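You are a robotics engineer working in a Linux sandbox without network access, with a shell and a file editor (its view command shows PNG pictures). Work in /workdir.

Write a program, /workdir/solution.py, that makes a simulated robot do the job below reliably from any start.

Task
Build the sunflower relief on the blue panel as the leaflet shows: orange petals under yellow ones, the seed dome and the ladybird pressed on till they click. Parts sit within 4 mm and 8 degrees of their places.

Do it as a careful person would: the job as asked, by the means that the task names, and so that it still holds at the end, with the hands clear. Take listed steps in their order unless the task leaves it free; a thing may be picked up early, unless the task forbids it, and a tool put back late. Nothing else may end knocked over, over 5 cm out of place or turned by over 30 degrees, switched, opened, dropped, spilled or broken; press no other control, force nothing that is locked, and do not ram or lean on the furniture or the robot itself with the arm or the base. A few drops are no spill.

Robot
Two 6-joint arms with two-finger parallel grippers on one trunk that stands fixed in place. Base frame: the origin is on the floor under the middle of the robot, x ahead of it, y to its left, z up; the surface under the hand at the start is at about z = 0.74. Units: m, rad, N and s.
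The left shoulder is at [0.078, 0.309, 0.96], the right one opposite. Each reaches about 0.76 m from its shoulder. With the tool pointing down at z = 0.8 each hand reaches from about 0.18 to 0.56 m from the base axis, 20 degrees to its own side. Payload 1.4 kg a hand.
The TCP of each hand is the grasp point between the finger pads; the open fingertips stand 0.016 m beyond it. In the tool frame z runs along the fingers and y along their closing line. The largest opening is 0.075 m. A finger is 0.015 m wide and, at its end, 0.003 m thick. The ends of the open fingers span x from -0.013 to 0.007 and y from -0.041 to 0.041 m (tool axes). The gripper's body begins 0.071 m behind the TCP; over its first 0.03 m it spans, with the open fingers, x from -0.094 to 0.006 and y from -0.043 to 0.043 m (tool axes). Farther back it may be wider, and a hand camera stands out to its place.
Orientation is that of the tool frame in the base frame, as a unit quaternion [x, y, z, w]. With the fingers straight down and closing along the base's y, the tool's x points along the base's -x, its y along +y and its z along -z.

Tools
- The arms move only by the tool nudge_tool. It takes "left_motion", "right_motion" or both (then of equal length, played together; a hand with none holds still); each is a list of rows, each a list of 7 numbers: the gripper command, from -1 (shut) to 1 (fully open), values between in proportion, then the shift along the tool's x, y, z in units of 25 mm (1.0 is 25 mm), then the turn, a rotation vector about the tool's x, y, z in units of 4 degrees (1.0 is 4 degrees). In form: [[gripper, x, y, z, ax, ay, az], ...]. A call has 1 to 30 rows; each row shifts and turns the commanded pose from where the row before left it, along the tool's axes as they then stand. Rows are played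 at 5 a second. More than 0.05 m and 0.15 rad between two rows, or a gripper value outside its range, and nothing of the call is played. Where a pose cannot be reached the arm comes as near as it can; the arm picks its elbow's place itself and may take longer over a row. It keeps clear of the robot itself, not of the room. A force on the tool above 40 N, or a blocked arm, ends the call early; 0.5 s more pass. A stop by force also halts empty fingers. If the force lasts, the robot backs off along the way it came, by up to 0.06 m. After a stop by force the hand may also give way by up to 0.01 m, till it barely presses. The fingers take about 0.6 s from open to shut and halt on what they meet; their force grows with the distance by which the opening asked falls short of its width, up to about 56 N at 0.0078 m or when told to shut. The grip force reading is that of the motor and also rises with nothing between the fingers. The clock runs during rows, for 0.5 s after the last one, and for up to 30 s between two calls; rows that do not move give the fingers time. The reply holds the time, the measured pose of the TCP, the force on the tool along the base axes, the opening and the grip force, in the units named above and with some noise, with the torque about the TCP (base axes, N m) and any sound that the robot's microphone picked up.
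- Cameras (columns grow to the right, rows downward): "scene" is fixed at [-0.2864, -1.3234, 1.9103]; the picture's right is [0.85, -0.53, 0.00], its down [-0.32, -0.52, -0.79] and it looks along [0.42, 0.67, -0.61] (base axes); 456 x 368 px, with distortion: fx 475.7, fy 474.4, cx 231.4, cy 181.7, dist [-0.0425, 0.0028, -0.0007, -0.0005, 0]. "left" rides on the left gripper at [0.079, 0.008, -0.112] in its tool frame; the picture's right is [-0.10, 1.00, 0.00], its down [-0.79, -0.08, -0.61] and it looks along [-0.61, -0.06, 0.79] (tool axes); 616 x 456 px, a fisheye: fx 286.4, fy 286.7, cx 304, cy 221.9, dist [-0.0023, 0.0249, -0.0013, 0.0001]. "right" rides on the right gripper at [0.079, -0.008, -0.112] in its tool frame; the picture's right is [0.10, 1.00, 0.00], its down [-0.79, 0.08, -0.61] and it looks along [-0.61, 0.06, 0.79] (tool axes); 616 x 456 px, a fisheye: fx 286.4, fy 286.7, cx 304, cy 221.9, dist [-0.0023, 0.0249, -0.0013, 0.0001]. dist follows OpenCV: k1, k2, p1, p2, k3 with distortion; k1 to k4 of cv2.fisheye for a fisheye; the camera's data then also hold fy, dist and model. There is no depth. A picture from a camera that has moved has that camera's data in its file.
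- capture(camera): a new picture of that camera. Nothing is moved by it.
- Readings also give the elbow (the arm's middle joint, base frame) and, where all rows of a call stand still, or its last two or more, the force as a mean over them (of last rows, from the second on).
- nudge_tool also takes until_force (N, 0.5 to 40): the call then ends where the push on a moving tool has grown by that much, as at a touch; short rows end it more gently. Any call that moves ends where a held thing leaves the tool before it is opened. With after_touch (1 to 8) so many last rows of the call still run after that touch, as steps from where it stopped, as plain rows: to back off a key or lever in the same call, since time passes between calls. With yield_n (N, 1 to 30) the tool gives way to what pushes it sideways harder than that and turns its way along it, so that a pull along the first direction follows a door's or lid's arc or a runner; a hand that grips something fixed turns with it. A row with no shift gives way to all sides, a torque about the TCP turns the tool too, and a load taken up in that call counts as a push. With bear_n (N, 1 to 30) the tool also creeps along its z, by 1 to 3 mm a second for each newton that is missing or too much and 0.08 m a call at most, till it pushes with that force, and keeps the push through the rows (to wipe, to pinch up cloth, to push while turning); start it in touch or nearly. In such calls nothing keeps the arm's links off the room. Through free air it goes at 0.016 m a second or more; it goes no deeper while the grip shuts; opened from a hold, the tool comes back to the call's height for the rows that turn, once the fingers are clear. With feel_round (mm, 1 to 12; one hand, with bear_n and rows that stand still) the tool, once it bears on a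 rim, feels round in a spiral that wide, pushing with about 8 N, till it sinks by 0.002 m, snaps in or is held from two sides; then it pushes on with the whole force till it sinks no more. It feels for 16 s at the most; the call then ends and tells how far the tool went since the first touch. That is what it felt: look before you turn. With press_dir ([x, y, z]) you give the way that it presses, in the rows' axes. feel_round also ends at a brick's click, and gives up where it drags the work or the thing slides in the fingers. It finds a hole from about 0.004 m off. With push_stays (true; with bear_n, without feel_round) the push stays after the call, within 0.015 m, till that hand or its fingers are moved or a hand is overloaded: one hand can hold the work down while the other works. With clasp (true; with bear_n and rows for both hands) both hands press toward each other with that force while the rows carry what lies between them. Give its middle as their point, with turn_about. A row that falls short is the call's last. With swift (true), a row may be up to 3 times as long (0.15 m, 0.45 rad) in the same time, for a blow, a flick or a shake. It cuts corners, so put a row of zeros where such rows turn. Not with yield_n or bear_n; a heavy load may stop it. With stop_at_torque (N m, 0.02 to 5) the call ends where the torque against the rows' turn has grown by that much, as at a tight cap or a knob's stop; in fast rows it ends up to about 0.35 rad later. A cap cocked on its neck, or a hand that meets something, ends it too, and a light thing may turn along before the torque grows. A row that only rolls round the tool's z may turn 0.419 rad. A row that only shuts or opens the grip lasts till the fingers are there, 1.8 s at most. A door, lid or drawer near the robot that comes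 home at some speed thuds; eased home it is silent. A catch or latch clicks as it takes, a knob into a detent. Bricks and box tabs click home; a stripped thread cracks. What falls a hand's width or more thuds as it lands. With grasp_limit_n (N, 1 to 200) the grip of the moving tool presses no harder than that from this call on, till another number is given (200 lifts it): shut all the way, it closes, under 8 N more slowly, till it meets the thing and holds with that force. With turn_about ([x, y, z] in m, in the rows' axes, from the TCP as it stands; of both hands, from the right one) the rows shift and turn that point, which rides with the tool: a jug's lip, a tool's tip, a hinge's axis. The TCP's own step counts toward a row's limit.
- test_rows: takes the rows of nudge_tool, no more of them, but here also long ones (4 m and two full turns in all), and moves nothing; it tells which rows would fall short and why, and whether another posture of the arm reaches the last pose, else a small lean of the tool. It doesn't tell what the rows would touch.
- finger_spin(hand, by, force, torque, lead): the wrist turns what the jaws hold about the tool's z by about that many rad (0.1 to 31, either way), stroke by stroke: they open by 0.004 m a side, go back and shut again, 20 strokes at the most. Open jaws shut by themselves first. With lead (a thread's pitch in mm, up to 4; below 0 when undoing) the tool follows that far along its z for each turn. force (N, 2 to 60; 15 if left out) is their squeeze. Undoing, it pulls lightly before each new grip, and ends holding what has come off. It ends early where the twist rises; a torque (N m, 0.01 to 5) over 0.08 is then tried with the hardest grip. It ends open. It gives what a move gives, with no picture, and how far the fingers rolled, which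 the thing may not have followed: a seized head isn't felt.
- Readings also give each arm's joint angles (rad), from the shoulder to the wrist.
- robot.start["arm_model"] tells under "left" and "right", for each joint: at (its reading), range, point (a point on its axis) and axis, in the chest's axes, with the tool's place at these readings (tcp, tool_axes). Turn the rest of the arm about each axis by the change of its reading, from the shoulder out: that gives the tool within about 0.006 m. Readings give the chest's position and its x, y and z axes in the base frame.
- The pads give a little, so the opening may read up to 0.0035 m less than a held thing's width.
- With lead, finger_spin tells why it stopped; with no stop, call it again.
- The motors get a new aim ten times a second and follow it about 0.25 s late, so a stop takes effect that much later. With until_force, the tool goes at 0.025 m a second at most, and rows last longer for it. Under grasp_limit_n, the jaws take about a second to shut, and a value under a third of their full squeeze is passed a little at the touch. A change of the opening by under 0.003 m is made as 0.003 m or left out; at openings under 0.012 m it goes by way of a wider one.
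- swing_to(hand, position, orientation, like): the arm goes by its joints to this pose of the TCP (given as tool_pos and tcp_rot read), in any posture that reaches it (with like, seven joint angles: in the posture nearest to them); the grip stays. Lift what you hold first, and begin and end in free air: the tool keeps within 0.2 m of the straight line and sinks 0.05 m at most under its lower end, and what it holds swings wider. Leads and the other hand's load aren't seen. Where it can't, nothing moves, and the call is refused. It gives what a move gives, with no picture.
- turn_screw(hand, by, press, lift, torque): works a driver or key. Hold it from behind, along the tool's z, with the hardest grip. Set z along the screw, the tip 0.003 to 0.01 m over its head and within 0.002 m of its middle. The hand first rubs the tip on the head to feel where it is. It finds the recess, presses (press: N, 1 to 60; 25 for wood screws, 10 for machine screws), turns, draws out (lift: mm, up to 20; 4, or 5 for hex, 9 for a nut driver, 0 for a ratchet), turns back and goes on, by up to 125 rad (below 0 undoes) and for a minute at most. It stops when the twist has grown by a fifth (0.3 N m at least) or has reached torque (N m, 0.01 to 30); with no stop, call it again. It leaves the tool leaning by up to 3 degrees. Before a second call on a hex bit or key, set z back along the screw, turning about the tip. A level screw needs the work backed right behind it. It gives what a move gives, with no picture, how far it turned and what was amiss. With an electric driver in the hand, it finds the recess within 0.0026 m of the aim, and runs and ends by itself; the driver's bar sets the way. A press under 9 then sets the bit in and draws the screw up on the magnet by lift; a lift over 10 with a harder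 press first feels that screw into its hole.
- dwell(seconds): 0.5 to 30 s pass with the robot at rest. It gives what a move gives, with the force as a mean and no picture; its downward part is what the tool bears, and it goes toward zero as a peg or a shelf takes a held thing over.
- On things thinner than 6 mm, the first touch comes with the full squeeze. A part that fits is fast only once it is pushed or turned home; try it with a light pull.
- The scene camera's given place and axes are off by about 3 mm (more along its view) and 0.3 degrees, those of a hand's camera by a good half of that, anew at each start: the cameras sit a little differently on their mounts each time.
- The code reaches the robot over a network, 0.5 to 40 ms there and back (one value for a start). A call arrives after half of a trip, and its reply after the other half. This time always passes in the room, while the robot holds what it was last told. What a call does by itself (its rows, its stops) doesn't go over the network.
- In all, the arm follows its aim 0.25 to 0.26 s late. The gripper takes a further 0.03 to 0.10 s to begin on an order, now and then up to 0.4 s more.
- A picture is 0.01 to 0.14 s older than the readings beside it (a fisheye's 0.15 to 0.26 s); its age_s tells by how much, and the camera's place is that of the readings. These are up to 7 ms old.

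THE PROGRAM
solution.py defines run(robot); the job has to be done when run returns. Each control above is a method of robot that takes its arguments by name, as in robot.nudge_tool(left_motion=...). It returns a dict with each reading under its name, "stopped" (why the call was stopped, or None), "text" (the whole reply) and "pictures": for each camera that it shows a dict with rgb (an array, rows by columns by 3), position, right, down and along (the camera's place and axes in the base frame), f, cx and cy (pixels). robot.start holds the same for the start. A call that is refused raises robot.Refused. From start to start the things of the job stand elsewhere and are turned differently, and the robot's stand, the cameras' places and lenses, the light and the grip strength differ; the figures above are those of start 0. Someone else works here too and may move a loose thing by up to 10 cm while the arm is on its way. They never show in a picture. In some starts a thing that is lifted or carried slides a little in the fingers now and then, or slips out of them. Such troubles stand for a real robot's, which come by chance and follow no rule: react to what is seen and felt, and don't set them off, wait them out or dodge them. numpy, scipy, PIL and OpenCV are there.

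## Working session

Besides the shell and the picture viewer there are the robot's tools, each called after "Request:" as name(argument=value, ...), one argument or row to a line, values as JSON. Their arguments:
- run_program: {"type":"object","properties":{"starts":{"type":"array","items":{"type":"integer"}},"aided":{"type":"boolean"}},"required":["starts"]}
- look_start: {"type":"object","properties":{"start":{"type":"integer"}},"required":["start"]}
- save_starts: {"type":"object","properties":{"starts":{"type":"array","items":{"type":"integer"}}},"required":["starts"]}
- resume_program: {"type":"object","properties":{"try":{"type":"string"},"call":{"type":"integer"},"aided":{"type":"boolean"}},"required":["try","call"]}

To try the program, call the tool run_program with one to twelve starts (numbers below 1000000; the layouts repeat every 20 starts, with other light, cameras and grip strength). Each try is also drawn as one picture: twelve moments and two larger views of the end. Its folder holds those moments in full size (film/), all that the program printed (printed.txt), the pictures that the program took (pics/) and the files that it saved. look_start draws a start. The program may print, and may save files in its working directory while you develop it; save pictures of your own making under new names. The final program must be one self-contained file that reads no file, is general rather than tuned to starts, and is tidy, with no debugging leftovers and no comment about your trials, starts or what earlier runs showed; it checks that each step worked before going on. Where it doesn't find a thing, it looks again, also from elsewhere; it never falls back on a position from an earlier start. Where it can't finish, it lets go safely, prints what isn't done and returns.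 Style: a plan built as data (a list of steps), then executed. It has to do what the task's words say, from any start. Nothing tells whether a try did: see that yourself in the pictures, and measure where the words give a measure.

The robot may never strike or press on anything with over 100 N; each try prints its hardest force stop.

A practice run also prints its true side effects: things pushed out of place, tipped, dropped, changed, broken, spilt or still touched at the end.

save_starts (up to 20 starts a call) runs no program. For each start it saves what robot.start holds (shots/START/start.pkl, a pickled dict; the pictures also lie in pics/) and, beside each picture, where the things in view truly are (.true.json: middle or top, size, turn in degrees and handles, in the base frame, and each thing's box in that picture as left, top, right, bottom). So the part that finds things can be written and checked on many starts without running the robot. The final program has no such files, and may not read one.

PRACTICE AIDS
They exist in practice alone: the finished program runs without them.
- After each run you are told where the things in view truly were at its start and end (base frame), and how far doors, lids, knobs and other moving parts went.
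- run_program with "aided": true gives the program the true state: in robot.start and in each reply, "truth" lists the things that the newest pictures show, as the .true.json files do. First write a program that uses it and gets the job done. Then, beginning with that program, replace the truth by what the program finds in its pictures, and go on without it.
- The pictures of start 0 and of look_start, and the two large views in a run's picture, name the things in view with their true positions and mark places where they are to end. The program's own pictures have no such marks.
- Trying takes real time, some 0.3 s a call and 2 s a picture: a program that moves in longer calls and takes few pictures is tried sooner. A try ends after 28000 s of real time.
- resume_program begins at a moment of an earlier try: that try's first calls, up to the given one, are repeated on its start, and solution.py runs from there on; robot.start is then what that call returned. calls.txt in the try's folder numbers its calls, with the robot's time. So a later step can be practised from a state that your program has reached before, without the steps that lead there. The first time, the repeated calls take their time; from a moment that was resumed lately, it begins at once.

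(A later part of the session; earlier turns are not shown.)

```bash
cd /workdir && ls && wc -l src/* && cat src/a_geom.py src/b_models.py
```

```text
build.py
dev
exp
kin.py
mont.py
pics
runs
shots
solution.py
src
src_old
start0
tab.py
up.py
v
   86 src/a_geom.py
  256 src/b_models.py
  268 src/c_vision.py
  158 src/d_arm.py
  273 src/e_world.py
  188 src/f_plan.py
  356 src/g_build.py
 1585 total
"""Builds the sunflower relief with two arms, guided by the hand cameras.

Lengths are in mm, poses are 4x4 matrices in the base frame. Every thing has a model made of convex
solids; its pose is found by laying the model's outline on the edges in a picture.
"""
from collections import Counter, namedtuple
from functools import lru_cache
from itertools import product

import cv2
import numpy as np
from scipy.spatial import ConvexHull
from scipy.spatial.transform import Rotation

DEG = np.pi / 180


# ---------------------------------------------------------------- geometry

def frame(rot=np.eye(3), pos=(0, 0, 0)):
    pose = np.eye(4)
    pose[:3, :3], pose[:3, 3] = rot, pos
    return pose


def turn(vector):
    return cv2.Rodrigues(np.array(vector, float))[0]


def inv(pose):
    return frame(pose[:3, :3].T, -pose[:3, :3].T @ pose[:3, 3])


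def apply(pose, points):
    return np.asarray(points) @ pose[:3, :3].T + pose[:3, 3]


def flat(x=0.0, y=0.0, z=0.0, yaw=0.0):
    """A level pose; yaw in degrees."""
    return frame(turn([0, 0, yaw * DEG]), [x, y, z])


def twist(six):
    return frame(turn(six[3:]), six[:3])


def untwist(pose):
    return np.r_[pose[:3, 3], Rotation.from_matrix(pose[:3, :3]).as_rotvec()]


def adjoint(pose):
    """Carries a twist from the pose's own frame into the frame that it is given in."""
    rot = pose[:3, :3]
    return np.block([[rot, np.cross(pose[:3, 3], rot.T).T], [np.zeros((3, 3)), rot]])


def yaw_of(pose):
    return np.arctan2(pose[1, 0] - pose[0, 1], pose[0, 0] + pose[1, 1]) / DEG


def tilt_of(pose):
    return np.arccos(np.clip(pose[2, 2], -1, 1)) / DEG


def raised(pose, height):
    return flat(z=height) @ pose


def levelled(pose, height):
    return flat(pose[0, 3], pose[1, 3], height, yaw_of(pose))


def apart(a, b):
    """Distance between two poses as seen from above."""
    return np.linalg.norm(a[:2, 3] - b[:2, 3])


def unit(vector):
    return vector / (np.linalg.norm(vector, axis=-1, keepdims=True) + 1e-12)


def spread(x, y, z, about_x, about_y, about_z):
    """Standard deviations of a pose along and about its own axes, from mm and degrees."""
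    return np.array([x, y, z, about_x * DEG, about_y * DEG, about_z * DEG])


# ---------------------------------------------------------------- models

COLOURS = np.array([(70, 66, 60), (130, 180, 215), (185, 145, 80), (225, 115, 30), (235, 190, 25),
                    (72, 140, 30), (135, 82, 28), (48, 26, 18), (200, 25, 20), (20, 21, 23)], float)
GREY, BLUE, WOOD, ORANGE, YELLOW, GREEN, TAN, BROWN, RED, BLACK = range(10)


class Solid:
    """A convex body of one colour. One that isn't traced only hides what lies behind it."""

    def __init__(self, points, colour, traced=True):
        hull = ConvexHull(points)
        self.points, self.colour, self.traced = hull.points[hull.vertices], colour, traced
        self.planes = np.unique(hull.equations.round(4), axis=0)

    def hit(self, eye, rays):
        """The distance at which each ray enters."""
        slope = rays @ self.planes[:, :3].T + 1e-12
        distance = -(self.planes[:, :3] @ eye + self.planes[:, 3]) / slope
        enter, leave = np.where(slope < 0, distance, 0).max(1), np.where(slope > 0, distance, np.inf).min(1)
        return np.where(enter < leave, enter, np.inf)

    def rim(self, eye):
        """The corners that make up the silhouette, in order."""
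        to = unit(self.points - eye)
        axis = unit(to.max(0) + to.min(0))
        first = unit(np.cross(axis, [0.3, 0.9, 0.1]))
        picture = 1e3 * to @ np.c_[first, np.cross(axis, first)] / np.maximum(to @ axis, 1e-3)[:, None]
        return self.points[cv2.convexHull(picture.astype(np.float32), returnPoints=False)[:, 0]]


class Model:
    def __init__(self, solids, lines=()):
        self.solids, self.lines = solids, lines
        self.centres = np.array([(solid.points.min(0) + solid.points.max(0)) / 2 for solid in solids])
        self.radii = np.array([np.linalg.norm(np.ptp(solid.points, axis=0)) / 2 for solid in solids])

    def outline(self, eye, step):
        """Points on the silhouettes and printed lines, a step (rad) apart, their directions and which are printed."""
        loops = [(solid.rim(eye), False) for solid in self.solids if solid.traced]
        points, ways, printed = [], [], []
        for loop, is_printed in loops + [(line, True) for line in self.lines]:
            sides = np.roll(loop, -1, 0) - loop
            angles = np.linalg.norm(unit(loop + sides - eye) - unit(loop - eye), axis=1) + 1e-9
            ends = np.cumsum(angles)
            marks = np.arange(step / 2, ends[-1], step * (2 if is_printed or ends[-1] > 2 else 1))
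            i = np.searchsorted(ends, marks)
            points.append(loop[i] + (1 - (ends[i] - marks) / angles[i])[:, None] * sides[i])
            ways.append(unit(sides[i]))
            printed.append(np.full(len(i), is_printed))
        return np.vstack(points), np.vstack(ways), np.concatenate(printed)


def level(xy, z):
    return np.c_[xy, np.full(len(xy), z)]


def stack(*layers):
    return np.vstack([level(xy, z) for xy, z in layers])


def rect(length, width):
    return np.array([[1, 1], [-1, 1], [-1, -1], [1, -1]]) * [length / 2, width / 2]


def circle(diameter, corners=20):
    angles = np.arange(corners) * 2 * np.pi / corners
    return np.c_[np.cos(angles), np.sin(angles)] * diameter / 2


def mirrored(half):
    half = np.array(half, float)
    return np.vstack([half * [1, -1], half[half[:, 1] > 0][::-1]])


def lathe(*layers):
    return stack(*[(circle(diameter), z) for diameter, z in layers])


def tab(height):
    return stack((rect(10, 3), 0), (rect(10, 3), height - 1), (rect(9.4, 1.6), height))


def pin(diameter, height, chamfer):
    return lathe((diameter, 0), (diameter, height - 1.85), (diameter - 2 * chamfer, height))


# The panel's frame: the middle of its face, x toward the flower.
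TABLE_Z, PANEL_Z = 740.0, 752.0
FLOWER = flat(50.2, 0)
PETAL_TAB = flat(23, 0)
LEAF_TABS = (flat(-124.04, 25.72, 0, 80.06), flat(-111.45, -25.37, 0, -75.83))
STEM_PINS = (flat(-132.5, 2.17), flat(-33.36, -2.1))
LADYBIRD_PIN = flat(-47.9, -75.06)
PRINTED_PETAL = ((13.04, 4.18), (39.6, 13.36), (52, 15.4), (64, 14.55), (76.07, 10.56), (86.64, 5.28), (93.83, 0))
PRINTED_LEAF = ((-11.94, 5.13), (-5.87, 13.26), (5.08, 19.68), (19.07, 21.13), (32.9, 17.7), (47.2, 10.53), (62, 0))


def panel_model():
    face = rect(310, 220)
    rib = stack((rect(34, 5.9), 0), (rect(34, 5.9), 9.1)) + [45, 0, 0]
    wood = [apply(FLOWER, pin(10.1, 34.5, 1.2)), apply(LADYBIRD_PIN, pin(6.1, 6.85, 0.55))]
    wood += [apply(at, tab(8)) for at in LEAF_TABS] + [apply(at, pin(4.1, 7.2, 0.5)) for at in STEM_PINS]
    lines = [apply(at, level(mirrored(PRINTED_LEAF), 0)) for at in LEAF_TABS]
    for angle in range(0, 360, 60):
        upper, lower = FLOWER @ flat(yaw=angle), FLOWER @ flat(yaw=angle + 30)
        wood += [apply(upper, rib), apply(upper @ PETAL_TAB, tab(17)), apply(lower @ PETAL_TAB, tab(8))]
        lines.append(apply(lower, level(mirrored(PRINTED_PETAL), 0)))
    t = np.linspace(0, 1, 17)
    middle = np.c_[-149.28 + 132.39 * t, 2.93 * np.sin(2 * np.pi * t)]
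    lines.append(level(np.vstack([middle - [0, 6.37], middle[::-1] + [0, 6.37]]), 0))
    slab = [Solid(stack((face, 0), (face, -0.05)), BLUE),
            Solid(stack((face, -0.05), (face, TABLE_Z - PANEL_Z)), WOOD, traced=False)]
    return Model(slab + [Solid(points, WOOD) for points in wood], lines)


def plate(half, bevel):
    """A flat part from half of its outline, with its upper and lower edges broken."""
    rim = mirrored(half)
    before, after = (unit(d)[:, ::-1] * [-1, 1] for d in (rim - np.roll(rim, 1, 0), np.roll(rim, -1, 0) - rim))
    inner = rim + bevel * (before + after) / (1 + (before * after).sum(1))[:, None]
    return stack((inner, 0), (rim, 1), (rim, 7.6), (inner, 8.35))


def stem_pieces():
    t = np.linspace(0, 1, 13)
    middle = np.c_[131.8 * (t - 0.5), 2.93 * np.sin(2 * np.pi * t)]
    quad = lambda a, b, side: np.array([a - [0, side], b - [0, side], b + [0, side], a + [0, side]])
    return [stack((quad(a, b, 6.45), 0), (quad(a, b, 6.45), 7.1), (quad(a, b, 5.7), 8.45))
            for a, b in zip(middle, middle[1:])]


def finger_pieces(width):
    """Both fingers in the tool's frame, at this opening."""
    tip, knee, heel, root = (level([(6.5, inner), (back, inner), (back, outer), (6.5, outer)], z)
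                             for z, back, inner, outer in ((16, -6, 0, 2.76), (-10.5, -30.5, 0.6, 7.47),
                                                           (-48.4, -57.4, 3.7, 23.2), (-70, -75, 3.7, 23.4)))
    return [(np.vstack(layers) + [0, width / 2, 0]) * [1, side, 1]
            for side in (1, -1) for layers in ((tip, knee), (knee, heel, root))]


@lru_cache(None)
def hand_model(width):
    body = stack((rect(102, 134) - [43, 0], -67), (rect(102, 134) - [43, 0], -170))
    return Model([Solid(points, BLACK) for points in finger_pieces(width)] + [Solid(body, BLACK, traced=False)])


def surface(corners, spacing):
    """Points about so far apart all over the convex body with these corners."""
    hull, found = ConvexHull(corners), []
    for triangle in hull.points[hull.simplices]:
        n = int(2 * np.ptp(triangle, axis=0).max() / spacing) + 1
        i, j = np.nonzero(np.tri(n + 1)[::-1])
        found.append(np.c_[i, j, n - i - j] @ triangle / n)
    points = np.vstack([hull.points, *found])
    return points[np.unique((points / spacing).round(), axis=0, return_index=True)[1]]


BALL = lathe((0.8, -0.92), (1.7, -0.5), (2, 0), (1.7, 0.5), (0.8, 0.92))
HAND_BULK = np.vstack([surface(stack((rect(120, 110) - [44, 0], -64), (rect(120, 110) - [44, 0], -125)), 12),
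                       surface(lathe((90, -125), (90, -240)) - [44, 0, 0], 18), surface(34 * BALL + [86, 0, -121], 10)])


@lru_cache(None)
def hand_points(opening):
    """The hand's surface with a margin, in the tool's frame."""
    fingers = [surface(piece + [0, 0, TIP_EXTRA], spacing) for piece, spacing in zip(finger_pieces(opening + 3), (3, 8) * 2)]
    return np.vstack([*fingers, HAND_BULK])


def fingertip_at(rot, point, band):
    """The tool's pose in which the fingers' lowest band (so many mm high) is centred over the point and down to it."""
    face = surface(finger_pieces(0)[0] + [0, 0, TIP_EXTRA], 1.0)
    face = np.vstack([face, face * [1, -1, 1]]) @ rot.T
    lowest = face[:, 2].min()
    return frame(rot, point - np.r_[face[face[:, 2] < lowest + band, :2].mean(0), lowest])


class Kind:
    """A kind of thing.

    count: how many the kit has. model: it lies on its base at z = 0. hues, saturation, values: its range of colour.
    symmetry: the turn (degrees) that leaves it the same, 0 if it is round.
    grips: for each way to hold it, the place along x, the width and the turn. sockets: where it takes a tab or a pin.
    """

    def __init__(self, name, count, model, hues, saturation, symmetry, grips=(), sockets=((0, 0),), values=(0.6, 99)):
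        self.name, self.count, self.model, self.symmetry = name, count, model, symmetry
        self.hues, self.saturation, self.values, self.sockets = hues, saturation, values, level(sockets, 0)
        self.slot = sockets[0][0] if len(sockets) == 1 else 0
        corners = np.vstack([solid.points for solid in model.solids])
        self.radius, self.height = np.linalg.norm(corners[:, :2], axis=1).max(), corners[:, 2].max()
        self.points = np.vstack([surface(solid.points, max(5, self.radius / 10)) for solid in model.solids])
        self.turns = [flat(yaw=yaw) for yaw in range(0, 360, symmetry or 30)]
        self.grips = [(flat(x, yaw=yaw + way) @ tilted, width) for x, width, yaw in grips
                      for way in ((0, 180) if symmetry == 360 else (0,)) for tilted in TILTED]

    def like(self, pose, other):
        """The pose, turned by the kind's symmetry to lie most like the other."""
        yaw = yaw_of(inv(pose) @ other)
        return pose @ flat(yaw=self.symmetry * round(yaw / self.symmetry) if self.symmetry else yaw)

    def footprint(self, yaw, size, grid):
        """The thing from above, on a square of so many cells from its middle to its edge."""
        mask = np.zeros((2 * size + 1, 2 * size + 1), np.uint8)
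        for solid in self.model.solids:
            paint(mask, apply(flat(yaw=yaw), solid.points)[:, :2] / grid + size, 1)
        return mask


def paint(image, cells, value):
    cv2.fillConvexPoly(image, cv2.convexHull((cells * 16).round().astype(np.int32)), float(value), shift=4)


def coloured(colour, *pieces):
    return Model([Solid(points, colour) for points in pieces])


def ladybird_pattern():
    """Points on the ladybird's shell, the ways they face, and which of them are black."""
    scales, heights = np.array(LADYBIRD_LAYERS + ((0, 15.3),)).T
    rings = np.arange(0.6, 4.9, 0.2)
    layers = zip(np.interp(rings, range(len(scales)), scales), np.interp(rings, range(len(scales)), heights))
    points = stack(*[(circle(scale, 72), z) for scale, z in layers]) * LADYBIRD_SIZE + LADYBIRD_MIDDLE
    spots = np.array([(-6.3, 5.4, 12.2), (5.2, 5.7, 12.3), (-1.3, 10, 9)])
    on_spot = np.linalg.norm(np.c_[points[:, 0], abs(points[:, 1]), points[:, 2]][:, None] - spots, axis=2).min(1) < 1.6
    return points, unit(points - [0, 0, 4]), on_spot | (abs(points[:, 1]) < 0.35) | (points[:, 0] > 10.5)


DOWN = np.diag([-1.0, 1.0, -1.0])
TIP_EXTRA = 1.8  # the fingers touch this much beyond their visible ends
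TILTED = [fingertip_at(turn([0, -tilt * DEG, 0]) @ DOWN, np.zeros(3), 5) for tilt in (0, -10, -20, -30, 10, 20, 30, 40)]

PETAL_SHAPE = plate(((-40, 4.24), (-27, 8.74), (-14, 13.18), (-7, 14.69), (0, 15.41), (7, 15), (14, 13.55),
                     (21, 11.12), (28, 8.01), (35, 4.11), (40.06, 0)), 0.75)
LEAF_SHAPE = plate(((-36.5, 4.56), (-34, 8.68), (-30, 13.21), (-25, 16.95), (-19, 19.54), (-12, 20.7), (-5, 20.85),
                    (2, 19.53), (10, 16.81), (20, 11.78), (29, 5.94), (36.67, 0)), 1.0)
RING_SHAPE = stack((circle(57.7, 32), 0), (circle(58, 32), 7.1), (circle(56.1, 32), 8.4))
DOME_SHAPE = lathe((33.9, 0), (34.4, 8.4), (31, 12), (24.1, 14.4), (12, 16.5))
LADYBIRD_LAYERS = ((0.95, 0), (1, 6.9), (0.9, 10.55), (0.7, 12.7), (0.35, 14.9))
LADYBIRD_SIZE, LADYBIRD_MIDDLE = (24.5, 21.5, 1), (-0.45, 0, 0)
LADYBIRD_HEAD = lathe((0.9, 0), (1, 3.2), (0.9, 6.4), (0.65, 8.6), (0.3, 9.8)) * [8.9, 12.5, 1] + [9.8, 0, 0]
LADYBIRD_MODEL = Model([Solid(lathe(*LADYBIRD_LAYERS) * LADYBIRD_SIZE + LADYBIRD_MIDDLE, RED), Solid(LADYBIRD_HEAD, BLACK)])
LADYBIRD_PATTERN = ladybird_pattern()

PANEL = Kind('panel', 1, panel_model(), (180, 240), 0.15, 360)
STEM = Kind('stem', 1, coloured(GREEN, *stem_pieces()), (65, 125), 0.2, 180, [(0, 12.8, -7.9)], ((-49.6, 2.1), (49.6, -2.1)))
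LEAF = Kind('leaf', 2, coloured(GREEN, LEAF_SHAPE), (60, 125), 0.25, 360, [(-8, 41.7, 0)], ((-24.56, 0),))
ORANGE_PETAL = Kind('orange petal', 6, coloured(ORANGE, PETAL_SHAPE), (8, 36), 0.4, 360, [(2.5, 30.8, 0)], ((-30, 0),))
YELLOW_PETAL = Kind('yellow petal', 6, coloured(YELLOW, PETAL_SHAPE), (38, 64), 0.4, 360, [(1.5, 30.8, 0)], ((-30, 0),))
RING = Kind('seed ring', 1, coloured(TAN, RING_SHAPE), (12, 52), 0.4, 0, [(0, 58, 0)])
DOME = Kind('seed dome', 1, coloured(BROWN, DOME_SHAPE), (-25, 40), 0.27, 0, [(0, 34.3, 0)], values=(0, 1.15))
LADYBIRD = Kind('ladybird', 1, LADYBIRD_MODEL, (-20, 14), 0.5, 360, [(-0.5, 21.4, 0), (0.8, 27, 90)])
SLAB = Model(PANEL.model.solids[:2])
PARTS = (STEM, LEAF, ORANGE_PETAL, YELLOW_PETAL, RING, DOME, LADYBIRD)
```

```bash
cd /workdir && cat src/c_vision.py
```

```text
# ---------------------------------------------------------------- vision

def sample(image, uv, how=cv2.INTER_LINEAR):
    return cv2.remap(image, uv.astype(np.float32), None, how, borderMode=cv2.BORDER_CONSTANT)


def square(side):
    return np.ones((side, side), np.uint8)


def opened(mask, side):
    """What is left of the mask without its narrow bits."""
    return cv2.morphologyEx(mask.astype(np.uint8), cv2.MORPH_OPEN, square(side))


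def tint(rgb):
    """Colour shares and, weakly, brightness: a shadow changes this little."""
    total = np.maximum(rgb, 0).sum(-1, keepdims=True) + 12
    return np.concatenate([(rgb + 4) / total, 0.09 * np.log(total)], -1)


TINTS = tint(COLOURS)
FAINT = np.eye(len(COLOURS), dtype=bool)  # pairs of colours between which no edge can be relied on
FAINT[[BROWN, BROWN, TAN], [BLACK, TAN, ORANGE]] = True
FAINT |= FAINT.T
SWELL = 0.5  # px by which light and blur may widen or narrow all that a picture shows

# A fitted pose, its information matrix, and the share and the number of outline points that bear it out.
# Where next to nothing of the outline can be seen, the guess stands: full support, but no count.
Fit = namedtuple('Fit', 'pose info support count')


class View:
    """A picture of a hand camera and the camera's pose."""

    def __init__(self, picture, gain=1.0):
        self.rgb = (picture['rgb'] * gain).astype(np.float32)
        self.focal = np.array([picture['f'], picture['fy']])
        self.centre = np.array([picture['cx'], picture['cy']])
        self.dist = picture['dist']
        axes = Rotation.from_matrix(np.c_[picture['right'], picture['down'], picture['along']])
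        self.cam = frame(axes.as_matrix(), np.array(picture['position']) * 1e3)
        rows, cols = np.indices(self.rgb.shape[:2])
        self.free = (np.hypot(cols - self.centre[0], rows - self.centre[1]) < 1.1 * self.focal[0]).astype(np.float32)
        self.free[:3] = self.free[-3:] = self.free[:, :3] = self.free[:, -3:] = 0

    def bend(self, angle):
        return np.polyval([*self.dist[3::-1], 1], angle * angle)

    def project(self, points):
        p = apply(inv(self.cam), points)
        radius = np.hypot(p[..., 0], p[..., 1]) + 1e-9
        angle = np.minimum(np.arctan2(radius, p[..., 2]), 1.8)
        return p[..., :2] * (angle * self.bend(angle) / radius)[..., None] * self.focal + self.centre

    def rays(self, uv):
        xy = (uv - self.centre) / self.focal
        angle = radius = np.linalg.norm(xy, axis=-1) + 1e-9
        for _ in range(4):
            angle = radius / self.bend(np.minimum(angle, 1.8))
        local = np.concatenate([xy * (np.sin(angle) / radius)[..., None], np.cos(angle)[..., None]], -1)
        return local @ self.cam[:3, :3].T

    def cast(self, scene, rays):
        """Distance and colour of what each ray meets first; the table where it meets nothing."""
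        depth, colour = np.full(len(rays), np.inf), np.full(len(rays), GREY)
        for model, pose in scene:
            eye, local = apply(inv(pose), self.cam[:3, 3]), rays @ pose[:3, :3]
            to = model.centres - eye
            passing = (to ** 2).sum(1) - (local @ to.T) ** 2 < model.radii ** 2
            for i in np.flatnonzero(passing.any(0)):
                solid, near = model.solids[i], np.flatnonzero(passing[:, i])
                distance = solid.hit(eye, local[near])
                colour[near[distance < depth[near]]] = solid.colour
                depth[near] = np.minimum(depth[near], distance)
        return depth, colour

    def colour_edges(self, uv, normal, before, after, reach):
        """Offsets along the normals to where one colour gives way to another, and which were found."""
        steps = np.arange(-reach - 3.5, reach + 3.51, 0.5)
        at = uv[:, None] + steps[:, None] * normal[:, None]
        rgb, free = sample(self.rgb, at, cv2.INTER_CUBIC), sample(self.free, at, cv2.INTER_NEAREST)
        change = TINTS[before] - TINTS[after]
        share = np.einsum('ntc,nc->nt', tint(rgb) - TINTS[after][:, None], change / (change ** 2).sum(1)[:, None])
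        share = share.clip(-0.25, 1.25)
        score = (share[:, 3:-11] + share[:, 5:-9] - share[:, 9:-5] - share[:, 11:-3]) / 2
        score *= free[:, 3:-11] * free[:, 11:-3]
        rows, best = np.arange(len(uv)), (score * (1 - 0.3 * (steps[7:-7] / reach) ** 2)).argmax(1)
        window = rgb[rows[:, None], best[:, None] + np.arange(15)]
        first, second = window[:, 1:4].mean(1), window[:, 11:14].mean(1)
        scatter = 50 ** 2 * np.eye(3) + sum(0.16 * side[:, :, None] * side[:, None] for side in (first, second))
        profile = (window @ np.linalg.solve(scatter, (first - second)[..., None]))[..., 0]
        slope = profile[:, :-2] - profile[:, 2:]
        place, sharp = peak(slope[:, :-2] + 2 * slope[:, 1:-1] + slope[:, 2:])
        found = sharp & (score[rows, best] > 0.3) & (np.linalg.norm(first - second, axis=1) > 8)
        return steps[best] + 0.5 * (place + 2), found

    def dark_lines(self, uv, normal, reach):
        """Offsets along the normals to a thin printed line, and which were found."""
        steps = np.arange(-reach - 2.5, reach + 2.51, 0.5)
        at = uv[:, None] + steps[:, None] * normal[:, None]
        tangent = (normal[:, ::-1] * [-1, 1])[:, None]
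        light = sum(sample(self.rgb, at + s * tangent, cv2.INTER_CUBIC)[..., 1:].sum(-1) for s in (-1, 0, 1))
        light = np.log(light.clip(0) + 20)
        light = (light[:, :-2] + 2 * light[:, 1:-1] + light[:, 2:]) / 4
        dip = np.minimum(light[:, :-8], light[:, 8:]) - light[:, 4:-4]
        place, sharp = peak(((light[:, :-8] + light[:, 8:]) / 2 - light[:, 4:-4]) * (dip > -0.02))
        clear = sample(self.free, at, cv2.INTER_NEAREST).min(1) > 0
        return steps[5] + 0.5 * place, sharp & clear & (dip[np.arange(len(uv)), place.round().astype(int)] > 0.02)

    def edges(self, model, pose, others, reach):
        """Points of the visible outline, their normals, how far off the picture has them, if at all, and which are rims."""
        points, ways, printed = model.outline(apply(inv(pose), self.cam[:3, 3]), 2.5 / self.focal[0])
        placed = apply(pose, points)
        uv = self.project(placed)
        normal = unit(self.project(apply(pose, points + 0.05 * ways)) - uv)[:, ::-1] * [1, -1]
        probes = uv[:, None] + np.array([-2.5, -0.3, 0.3, 2.5])[:, None] * normal[:, None]
        depth, colour = self.cast([(model, pose), *others], self.rays(probes).reshape(-1, 3))
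        depth, colour = depth.reshape(-1, 4), colour.reshape(-1, 4)
        distance = np.linalg.norm(placed - self.cam[:3, 3], axis=1)
        seen = (depth[:, 1:3].min(1) > distance - 8) & (depth[:, 1:3].max(1) > distance - 1)
        seen &= (colour[:, 0] == colour[:, 1]) & (colour[:, 2] == colour[:, 3])
        seen &= sample(self.free, probes, cv2.INTER_NEAREST).min(1) > 0
        seen &= np.where(printed, (colour == BLUE).all(1), ~FAINT[colour[:, 1], colour[:, 2]])
        offset, found = np.zeros(len(uv)), np.zeros(len(uv), bool)
        lines, steps = seen & printed, seen & ~printed
        if lines.any():
            offset[lines], found[lines] = self.dark_lines(uv[lines], normal[lines], reach)
        if steps.any():
            offset[steps], found[steps] = self.colour_edges(uv[steps], normal[steps], *colour[steps, 1:3].T, reach)
        return points[seen], normal[seen], offset[seen], found[seen], steps[seen]

    def fit(self, model, guess, others, sigma, reaches):
        """The pose near the guess (sigma: how near) at which the model's outline lies on the picture's edges."""
        pose, prior = guess, np.diag(np.r_[sigma, SWELL] ** -2.0)
        for reach in reaches:
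            points, normal, offset, found, rim = self.edges(model, pose, others, reach)
            if found.sum() < max(8, 0.3 * len(found)):
                return Fit(guess, 0 * prior[:6, :6], float(len(found) < 16), 0)
            points, normal, offset = points[found], normal[found], offset[found]
            uv = self.project(apply(pose, points))
            shift = np.stack([((self.project(apply(pose, points + 0.01 * axis)) - uv) * normal).sum(1) / 0.01
                              for axis in np.eye(3)], 1)
            slope, rest = np.c_[shift, np.cross(points, shift), rim[found]], offset
            for scale in (reach / 2, reach / 4, max(0.3, reach / 8)):
                weight = 1 / (scale ** 2 + rest ** 2) / 3
                info = slope.T @ (slope * weight[:, None])
                step = np.linalg.solve(info + prior, slope.T @ (weight * offset) - prior @ np.r_[untwist(inv(guess) @ pose), 0])
                rest = offset - slope @ step
            pose = pose @ twist(step[:6])
        good = int((abs(rest) < 1.0).sum())
        return Fit(pose, (info - np.outer(info[6], info[6]) / (info + prior)[6, 6])[:6, :6], good / len(found), good)

    def colours_at(self, points, scene):
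        """The picture's colours at these points, and whether nothing of the scene stands before them."""
        uv, to = self.project(points), points - self.cam[:3, 3]
        distance = np.linalg.norm(to, axis=-1)
        depth = self.cast(scene, unit(to).reshape(-1, 3))[0].reshape(distance.shape)
        return sample(self.rgb, uv), (sample(self.free, uv, cv2.INTER_NEAREST) > 0) & (depth > distance - 3)

    def slot_depth(self, kind, pose, others):
        """How much darker the part is where its slot belongs than beside it; a middling value if it is hidden."""
        x, y = np.meshgrid(np.linspace(-3, 3, 5), np.linspace(-3.5, 3.5, 15))
        rgb, clear = self.colours_at(apply(pose, np.stack([x + kind.slot, y, 0 * x + 8.3], -1)), others)
        light = np.log(rgb.sum(-1).mean(1) + 10)
        dips = np.minimum(light[:-8], light[8:]) - light[4:-4]
        return dips.max() if clear.all() else 0.1

    def ladybird_yaw(self, pose, others, yaws):
        """Of these turns of the pose, the one at which the spots, the seam and the head match best."""
        points, normals, black = LADYBIRD_PATTERN
        red, clear = self.colours_at(np.stack([apply(pose @ flat(yaw=yaw), points) for yaw in yaws]), others)
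        scores = []
        for yaw, light, shown in zip(yaws, red[..., 0], clear):
            eye = apply(inv(pose @ flat(yaw=yaw)), self.cam[:3, 3])
            shown &= (unit(eye - points) * normals).sum(1) > 0.35
            dark = 1 - np.minimum(light / (np.percentile(light[shown], 40) + 1), 1) if shown.any() else light
            scores.append(unit(dark[shown] - dark[shown].mean()) @ unit(black[shown] - black[shown].mean()) if shown.any() else 0)
        return yaws[np.argmax(scores)]

    def table_colour(self):
        """The colour of the bare table, which is the darker share of what lies in front of the robot."""
        x, y = np.meshgrid(np.arange(300, 700, 6.0), np.arange(-550, 350, 6.0))
        points = np.stack([x, y, 0 * x + TABLE_Z], -1)
        rgb, clear = self.colours_at(points, [self.hand])
        rgb = rgb[clear & (unit(points - self.cam[:3, 3])[..., 2] < -0.5)]
        return np.median(rgb[np.argsort(rgb.sum(1))[len(rgb) // 10:len(rgb) // 2]], 0)

    def clutter_votes(self, known):
        """For each pixel: 1 where it shows something unknown, -2 where a bare top or a known thing, else 0."""
        rows, cols = self.free.shape
        uv = np.stack(np.meshgrid(np.arange(1.5, cols, 4), np.arange(1.5, rows, 4)), -1)

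        def covered(scene):
            mask = (self.cast(scene, self.rays(uv).reshape(-1, 3))[0] < np.inf).reshape(uv.shape[:2])
            return cv2.resize(cv2.dilate(mask.astype(np.uint8), square(5)), (cols, rows)) > 0

        hsv = cv2.cvtColor(cv2.GaussianBlur(self.rgb, (5, 5), 0) + 8, cv2.COLOR_RGB2HSV)
        shown = (self.free > 0) & ~covered([self.hand])
        bright, tinged = hsv[..., 2] > 1.7 * COLOURS[GREY].max() + 14, hsv[..., 1] > 0.28
        coloured_top = cv2.dilate(opened(tinged & ~bright & shown, 21), square(9)) > 0
        odd = opened((bright | (tinged & ~coloured_top)) & shown & ~covered(known), 3)
        return np.where(cv2.dilate(odd, square(9)) > 0, 1.0, -2.0 * shown).astype(np.float32)


class PlanView:
    """A picture laid out on a level plane, as hue, saturation and brightness against the table's."""

    def __init__(self, view, scene, height, grid):
        self.grid, self.corner = grid, view.cam[:2, 3] - 450
        x, y = np.meshgrid(*(np.arange(0, 900, grid) + start for start in self.corner))
        points = np.stack([x, y, np.full(x.shape, height)], -1)
        clear = view.colours_at(points[::2, ::2], scene)[1].astype(np.uint8)
        clear = cv2.erode(cv2.resize(clear, x.shape[::-1], interpolation=cv2.INTER_NEAREST), square(3))
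        self.clear = (clear > 0) & (unit(points - view.cam[:3, 3])[..., 2] < -0.33)
        hsv = cv2.cvtColor(cv2.GaussianBlur(sample(view.rgb, view.project(points)), (3, 3), 0) + 2, cv2.COLOR_RGB2HSV)
        self.hue, self.saturation, self.value = hsv[..., 0], hsv[..., 1], hsv[..., 2] / COLOURS[GREY].max()

    def coloured_like(self, kind):
        hue = (self.hue - kind.hues[0]) % 360 < kind.hues[1] - kind.hues[0]
        bright = (self.value > kind.values[0]) & (self.value < kind.values[1])
        return (hue & bright & (self.saturation > kind.saturation) & self.clear).astype(np.uint8)

    def lacks(self, kind, pose):
        """Whether the place is in plain sight and the kind's colour isn't there."""
        cells = (apply(pose, kind.points)[None, :, :2] - self.corner) / self.grid
        near = cv2.dilate(self.coloured_like(kind), square(9))
        return sample(cv2.erode(self.clear.astype(np.uint8), square(9)), cells).all() and sample(near, cells).mean() < 0.4

    def guesses(self, kind, gaps=3):
        """Level poses at which the kind's footprint covers a patch of its colour, with gaps of so many cells filled."""
        own = cv2.morphologyEx(self.coloured_like(kind), cv2.MORPH_CLOSE, square(gaps))
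        size = int(kind.radius / self.grid) + 6
        votes = np.pad(np.where(own > 0, 1.0, -1.0 * self.clear), 2 * size).astype(np.float32)
        area = kind.footprint(0, size, self.grid).sum()
        yaws = np.arange(0, max(kind.symmetry, 1), min(300 / kind.radius, 30))
        stencils = [stencil(kind, yaw, size, self.grid) for yaw in yaws]
        for x, y, w, h, cells in cv2.connectedComponentsWithStats(own)[2][1:]:
            if not 0.35 * area < cells < min(7 * area, 3 * area + 2500):
                continue
            patch = votes[y:y + h + 4 * size, x:x + w + 4 * size]
            scores = np.stack([cv2.matchTemplate(patch, weights, cv2.TM_CCORR) for weights in stencils])
            for _ in range(max(1, int(cells / area + 0.3))):
                turned, row, col = np.unravel_index(scores.argmax(), scores.shape)
                shown = abs(patch[row:, col:][:2 * size + 1, :2 * size + 1] * stencils[turned])
                if scores[turned, row, col] < max(0.3, 0.5 * shown.sum()):
                    break
                yield flat(*(self.corner + self.grid * np.array([x + col - size, y + row - size])), 0, yaws[turned])
                near = np.hypot(*(np.indices(scores.shape[1:]) - np.array([row, col])[:, None, None]))
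                scores[:, near < np.sqrt(area) / 2] = 0


@lru_cache(None)
def stencil(kind, yaw, size, grid):
    """Weights that ask for the kind's colour on its footprint and for another one around it."""
    inside = kind.footprint(yaw, size, grid)
    around = cv2.dilate(inside, square(9)) - cv2.dilate(inside, square(3))
    return (0.6 * inside / inside.sum() - 0.4 * around / around.sum()).astype(np.float32)


def peak(rows):
    """Place of each row's maximum to a fraction of a step, and whether it is a true peak."""
    index, best = np.arange(len(rows)), rows[:, 1:-1].argmax(1) + 1
    left, middle, right = (rows[index, best + d] for d in (-1, 0, 1))
    fraction = 0.5 * (left - right) / np.minimum(left - 2 * middle + right, -1e-9)
    return best + fraction.clip(-1, 1), (middle >= left) & (middle >= right)
```

```bash
cd /workdir && cat src/d_arm.py
```

```text
# ---------------------------------------------------------------- arms

# Joints, the same for both arms: heading, shoulder, elbow, wrist pitch, wrist lean and roll.
UPPER_ARM, FOREARM, FOREARM_KINK = 264.0, np.hypot(245, 60), np.arctan2(60, 245)
SHOULDER_OUT, WRIST_DROP, WRIST_TO_TCP = 20.0, 74.0, np.array([44, 0, 166.3])
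LOWEST = np.array([-2.5, -1.53, 0.25, -1.53, -1.53, -2.05])
HIGHEST = np.array([2.5, 2.05, 2.8, 1.53, 1.53, 2.05])
FULL_OPENING = 75.0
SHELF = (158, 473, 897)  # its front, sides and top


class Trouble(Exception):
    """Something didn't go as meant, so the builder has to look again and plan anew."""


def attitude(heading, pitch, lean, roll):
    return turn([0, 0, heading]) @ turn([0, -pitch, 0]) @ turn([lean, 0, 0]) @ DOWN @ turn([0, 0, roll])


class Arm:
    """One arm. Its methods take and give true poses: the readings, put right by its calibration."""

    def __init__(self, robot, side):
        self.robot, self.side = robot, side
        self.root = np.array([60.0, 300.0 if side == 'left' else -300.0, 960.0])
        self.errors = np.zeros(7)  # of the six joint readings and of the height
        self.gain = np.ones(3, np.float32)  # of the camera's colours
        self.clicks = 0
        self.take(robot.start)
        self.aim, self.opening = self.read, FULL_OPENING
        self.lens = self.lens_as_read = inv(self.read) @ View(robot.start['pictures'][side]).cam

    def take(self, reply):
        value = lambda name: reply[f'{self.side}_{name}']
        self.read = frame(Rotation.from_quat(value('tcp_rot')).as_matrix(), np.array(value('tool_pos')) * 1e3)
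        self.width, self.angles = value('width') * 1e3, value('joint angles')
        self.force = np.array(reply.get(f'{self.side}_mean force', value('ft_force')))
        self.clicks += any(sound in str(reply.get('heard')) for sound in ('snap', 'click'))

    def links(self, joints):
        """The places of the elbow and the wrist, and the tool's pose."""
        heading, shoulder, elbow, wrist, lean, roll = joints
        pitch = np.pi - shoulder - elbow - FOREARM_KINK - wrist
        way = lambda slope: np.array([np.sin(slope) * np.cos(heading), np.sin(slope) * np.sin(heading), np.cos(slope)])
        middle = self.root + SHOULDER_OUT * way(np.pi / 2) + UPPER_ARM * way(shoulder)
        end = middle + FOREARM * way(shoulder + elbow)
        rot = attitude(heading, pitch, lean, roll)
        return middle, end, frame(rot, end + WRIST_DROP * way(np.pi - pitch) + rot @ WRIST_TO_TCP)

    def joints(self, pose):
        """The joints that give this pose; the elbow's angle is negative where the arm is too short."""
        wrist = pose[:3, 3] - pose[:3, :3] @ WRIST_TO_TCP - self.root
        heading = np.arctan2(wrist[1], wrist[0])
        along = turn([0, 0, -heading]) @ pose[:3, 2]
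        lean, pitch = np.arcsin(along[1]), np.arctan2(along[0], -along[2])
        out = np.hypot(*wrist[:2]) - WRIST_DROP * np.sin(pitch) - SHOULDER_OUT
        up = wrist[2] + WRIST_DROP * np.cos(pitch)
        cosine = (out ** 2 + up ** 2 - UPPER_ARM ** 2 - FOREARM ** 2) / (2 * UPPER_ARM * FOREARM)
        elbow = np.arccos(max(cosine, -1)) if cosine < 1 else 1 - cosine
        shoulder = np.arctan2(out, up) - np.arctan2(FOREARM * np.sin(elbow), UPPER_ARM + FOREARM * np.cos(elbow))
        x = attitude(heading, pitch, lean, 0).T @ pose[:3, 0]
        return np.array([heading, shoulder, elbow, np.pi - pitch - shoulder - elbow - FOREARM_KINK, lean,
                         np.arctan2(x[1], x[0])])

    def posed(self, readings, nudge=0.0):
        """The tool's true pose when the joints read so."""
        errors = self.errors + nudge
        return raised(self.links(readings + errors[:6])[2], errors[6])

    def truly(self, read, nudge=0.0):
        return self.posed(self.joints(read), nudge)

    def readings(self, pose):
        """What the joints read when the tool truly has this pose."""
        return self.joints(raised(pose, -self.errors[6])) - self.errors[:6]

    def room(self, pose):
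        """How far (rad) the joints stay from their limits at this pose."""
        joints = self.readings(pose)
        return min((joints - LOWEST).min(), (HIGHEST - joints).min())

    def intrusion(self, pose, points):
        """How far these points of the tool come within the margin that the arm keeps from the robot's own shelf."""
        x, y, z = apply(self.links(self.readings(pose))[2], points).T
        return np.min([SHELF[0] - x, SHELF[1] - abs(y), SHELF[2] - z], 0).max()

    @property
    def pose(self):
        return self.truly(self.read)

    @property
    def lag(self):
        """How far the joints rest behind their aim."""
        return self.joints(self.aim) - self.joints(self.read)

    def posture(self, heading, radius, height, pitch=0.0, lean=0.0, roll=0.0):
        """The tool's pose from its place around the arm's root and its attitude in degrees."""
        place = [*(self.root[:2] + radius * np.array([np.cos(heading * DEG), np.sin(heading * DEG)])), height]
        return frame(attitude(*np.radians([heading, pitch, lean, roll])), place)

    def path(self, start, joints, stride):
        """Poses along a joint move, which is bent to change its height evenly; a short one is made straight."""
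        first, end = self.joints(start), self.links(joints)[2]
        length = np.linalg.norm(end[:3, 3] - start[:3, 3])
        count = int(max(1.2 * length / stride, np.linalg.norm(joints - first) / 0.1) + 1)
        even = slice(0 if length < 150 else 2, 3)
        for share in np.arange(1, count + 1) / count:
            pose = self.links(first + share * (joints - first))[2]
            pose[even, 3] = start[even, 3] + share * (end[even, 3] - start[even, 3])
            yield pose

    def row(self, aim):
        step, self.aim = untwist(inv(self.aim) @ aim), aim
        return [2 * self.opening / FULL_OPENING - 1, *(step[:3] / 25).tolist(), *(step[3:] / DEG / 4).tolist()]

    def call(self, control, **arguments):
        try:
            return getattr(self.robot, control)(**arguments)
        except self.robot.Refused as refusal:
            raise Trouble(f'{control} was refused: {refusal}') from None

    def play(self, rows, rest):
        """Plays the rows and lets the arm come to rest."""
        rows = rows + [self.row(self.aim)] * rest
        for first in range(0, len(rows), 30):
            reply = self.call('nudge_tool', **{f'{self.side}_motion': rows[first:first + 30]})
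            self.take(reply)
            if reply['stopped'] or 'out of reach' in reply['text']:
                self.take(self.call('dwell', seconds=1.0))
                self.aim = self.read
                raise Trouble(f'the {self.side} arm stopped: {reply["stopped"] or "out of reach"}')

    def move(self, *poses, stride=30.0, lag=0.0, rest=2):
        """Through these poses at so many mm a row, with the joints aimed beyond them by the lag."""
        self.play([self.row(aim) for pose in poses for aim in self.path(self.aim, self.readings(pose) + lag, stride)], rest)

    def set_opening(self, opening):
        self.opening = float(np.clip(opening, 0, FULL_OPENING))
        self.play([], rest=3)

    def restate_aim(self):
        """In free air, gives the arm its present pose outright, for a stop leaves its aim unknown."""
        self.aim = self.read
        self.take(self.call('swing_to', hand=self.side, position=(self.aim[:3, 3] / 1e3).tolist(), like=list(self.angles),
                            orientation=Rotation.from_matrix(self.aim[:3, :3]).as_quat().tolist()))

    def look(self):
        view = View(self.call('capture', camera=self.side)['pictures'][self.side], self.gain)
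        view.arm, view.read, view.width = self, view.cam @ inv(self.lens_as_read), round(self.width * 4) / 4
        return self.register(view)

    def register(self, view):
        """Gives a view the camera's pose and the hand as the calibration now has them."""
        view.tool = self.truly(view.read)
        view.cam, view.hand = view.tool @ self.lens, (hand_model(view.width), view.tool)
        return view
```

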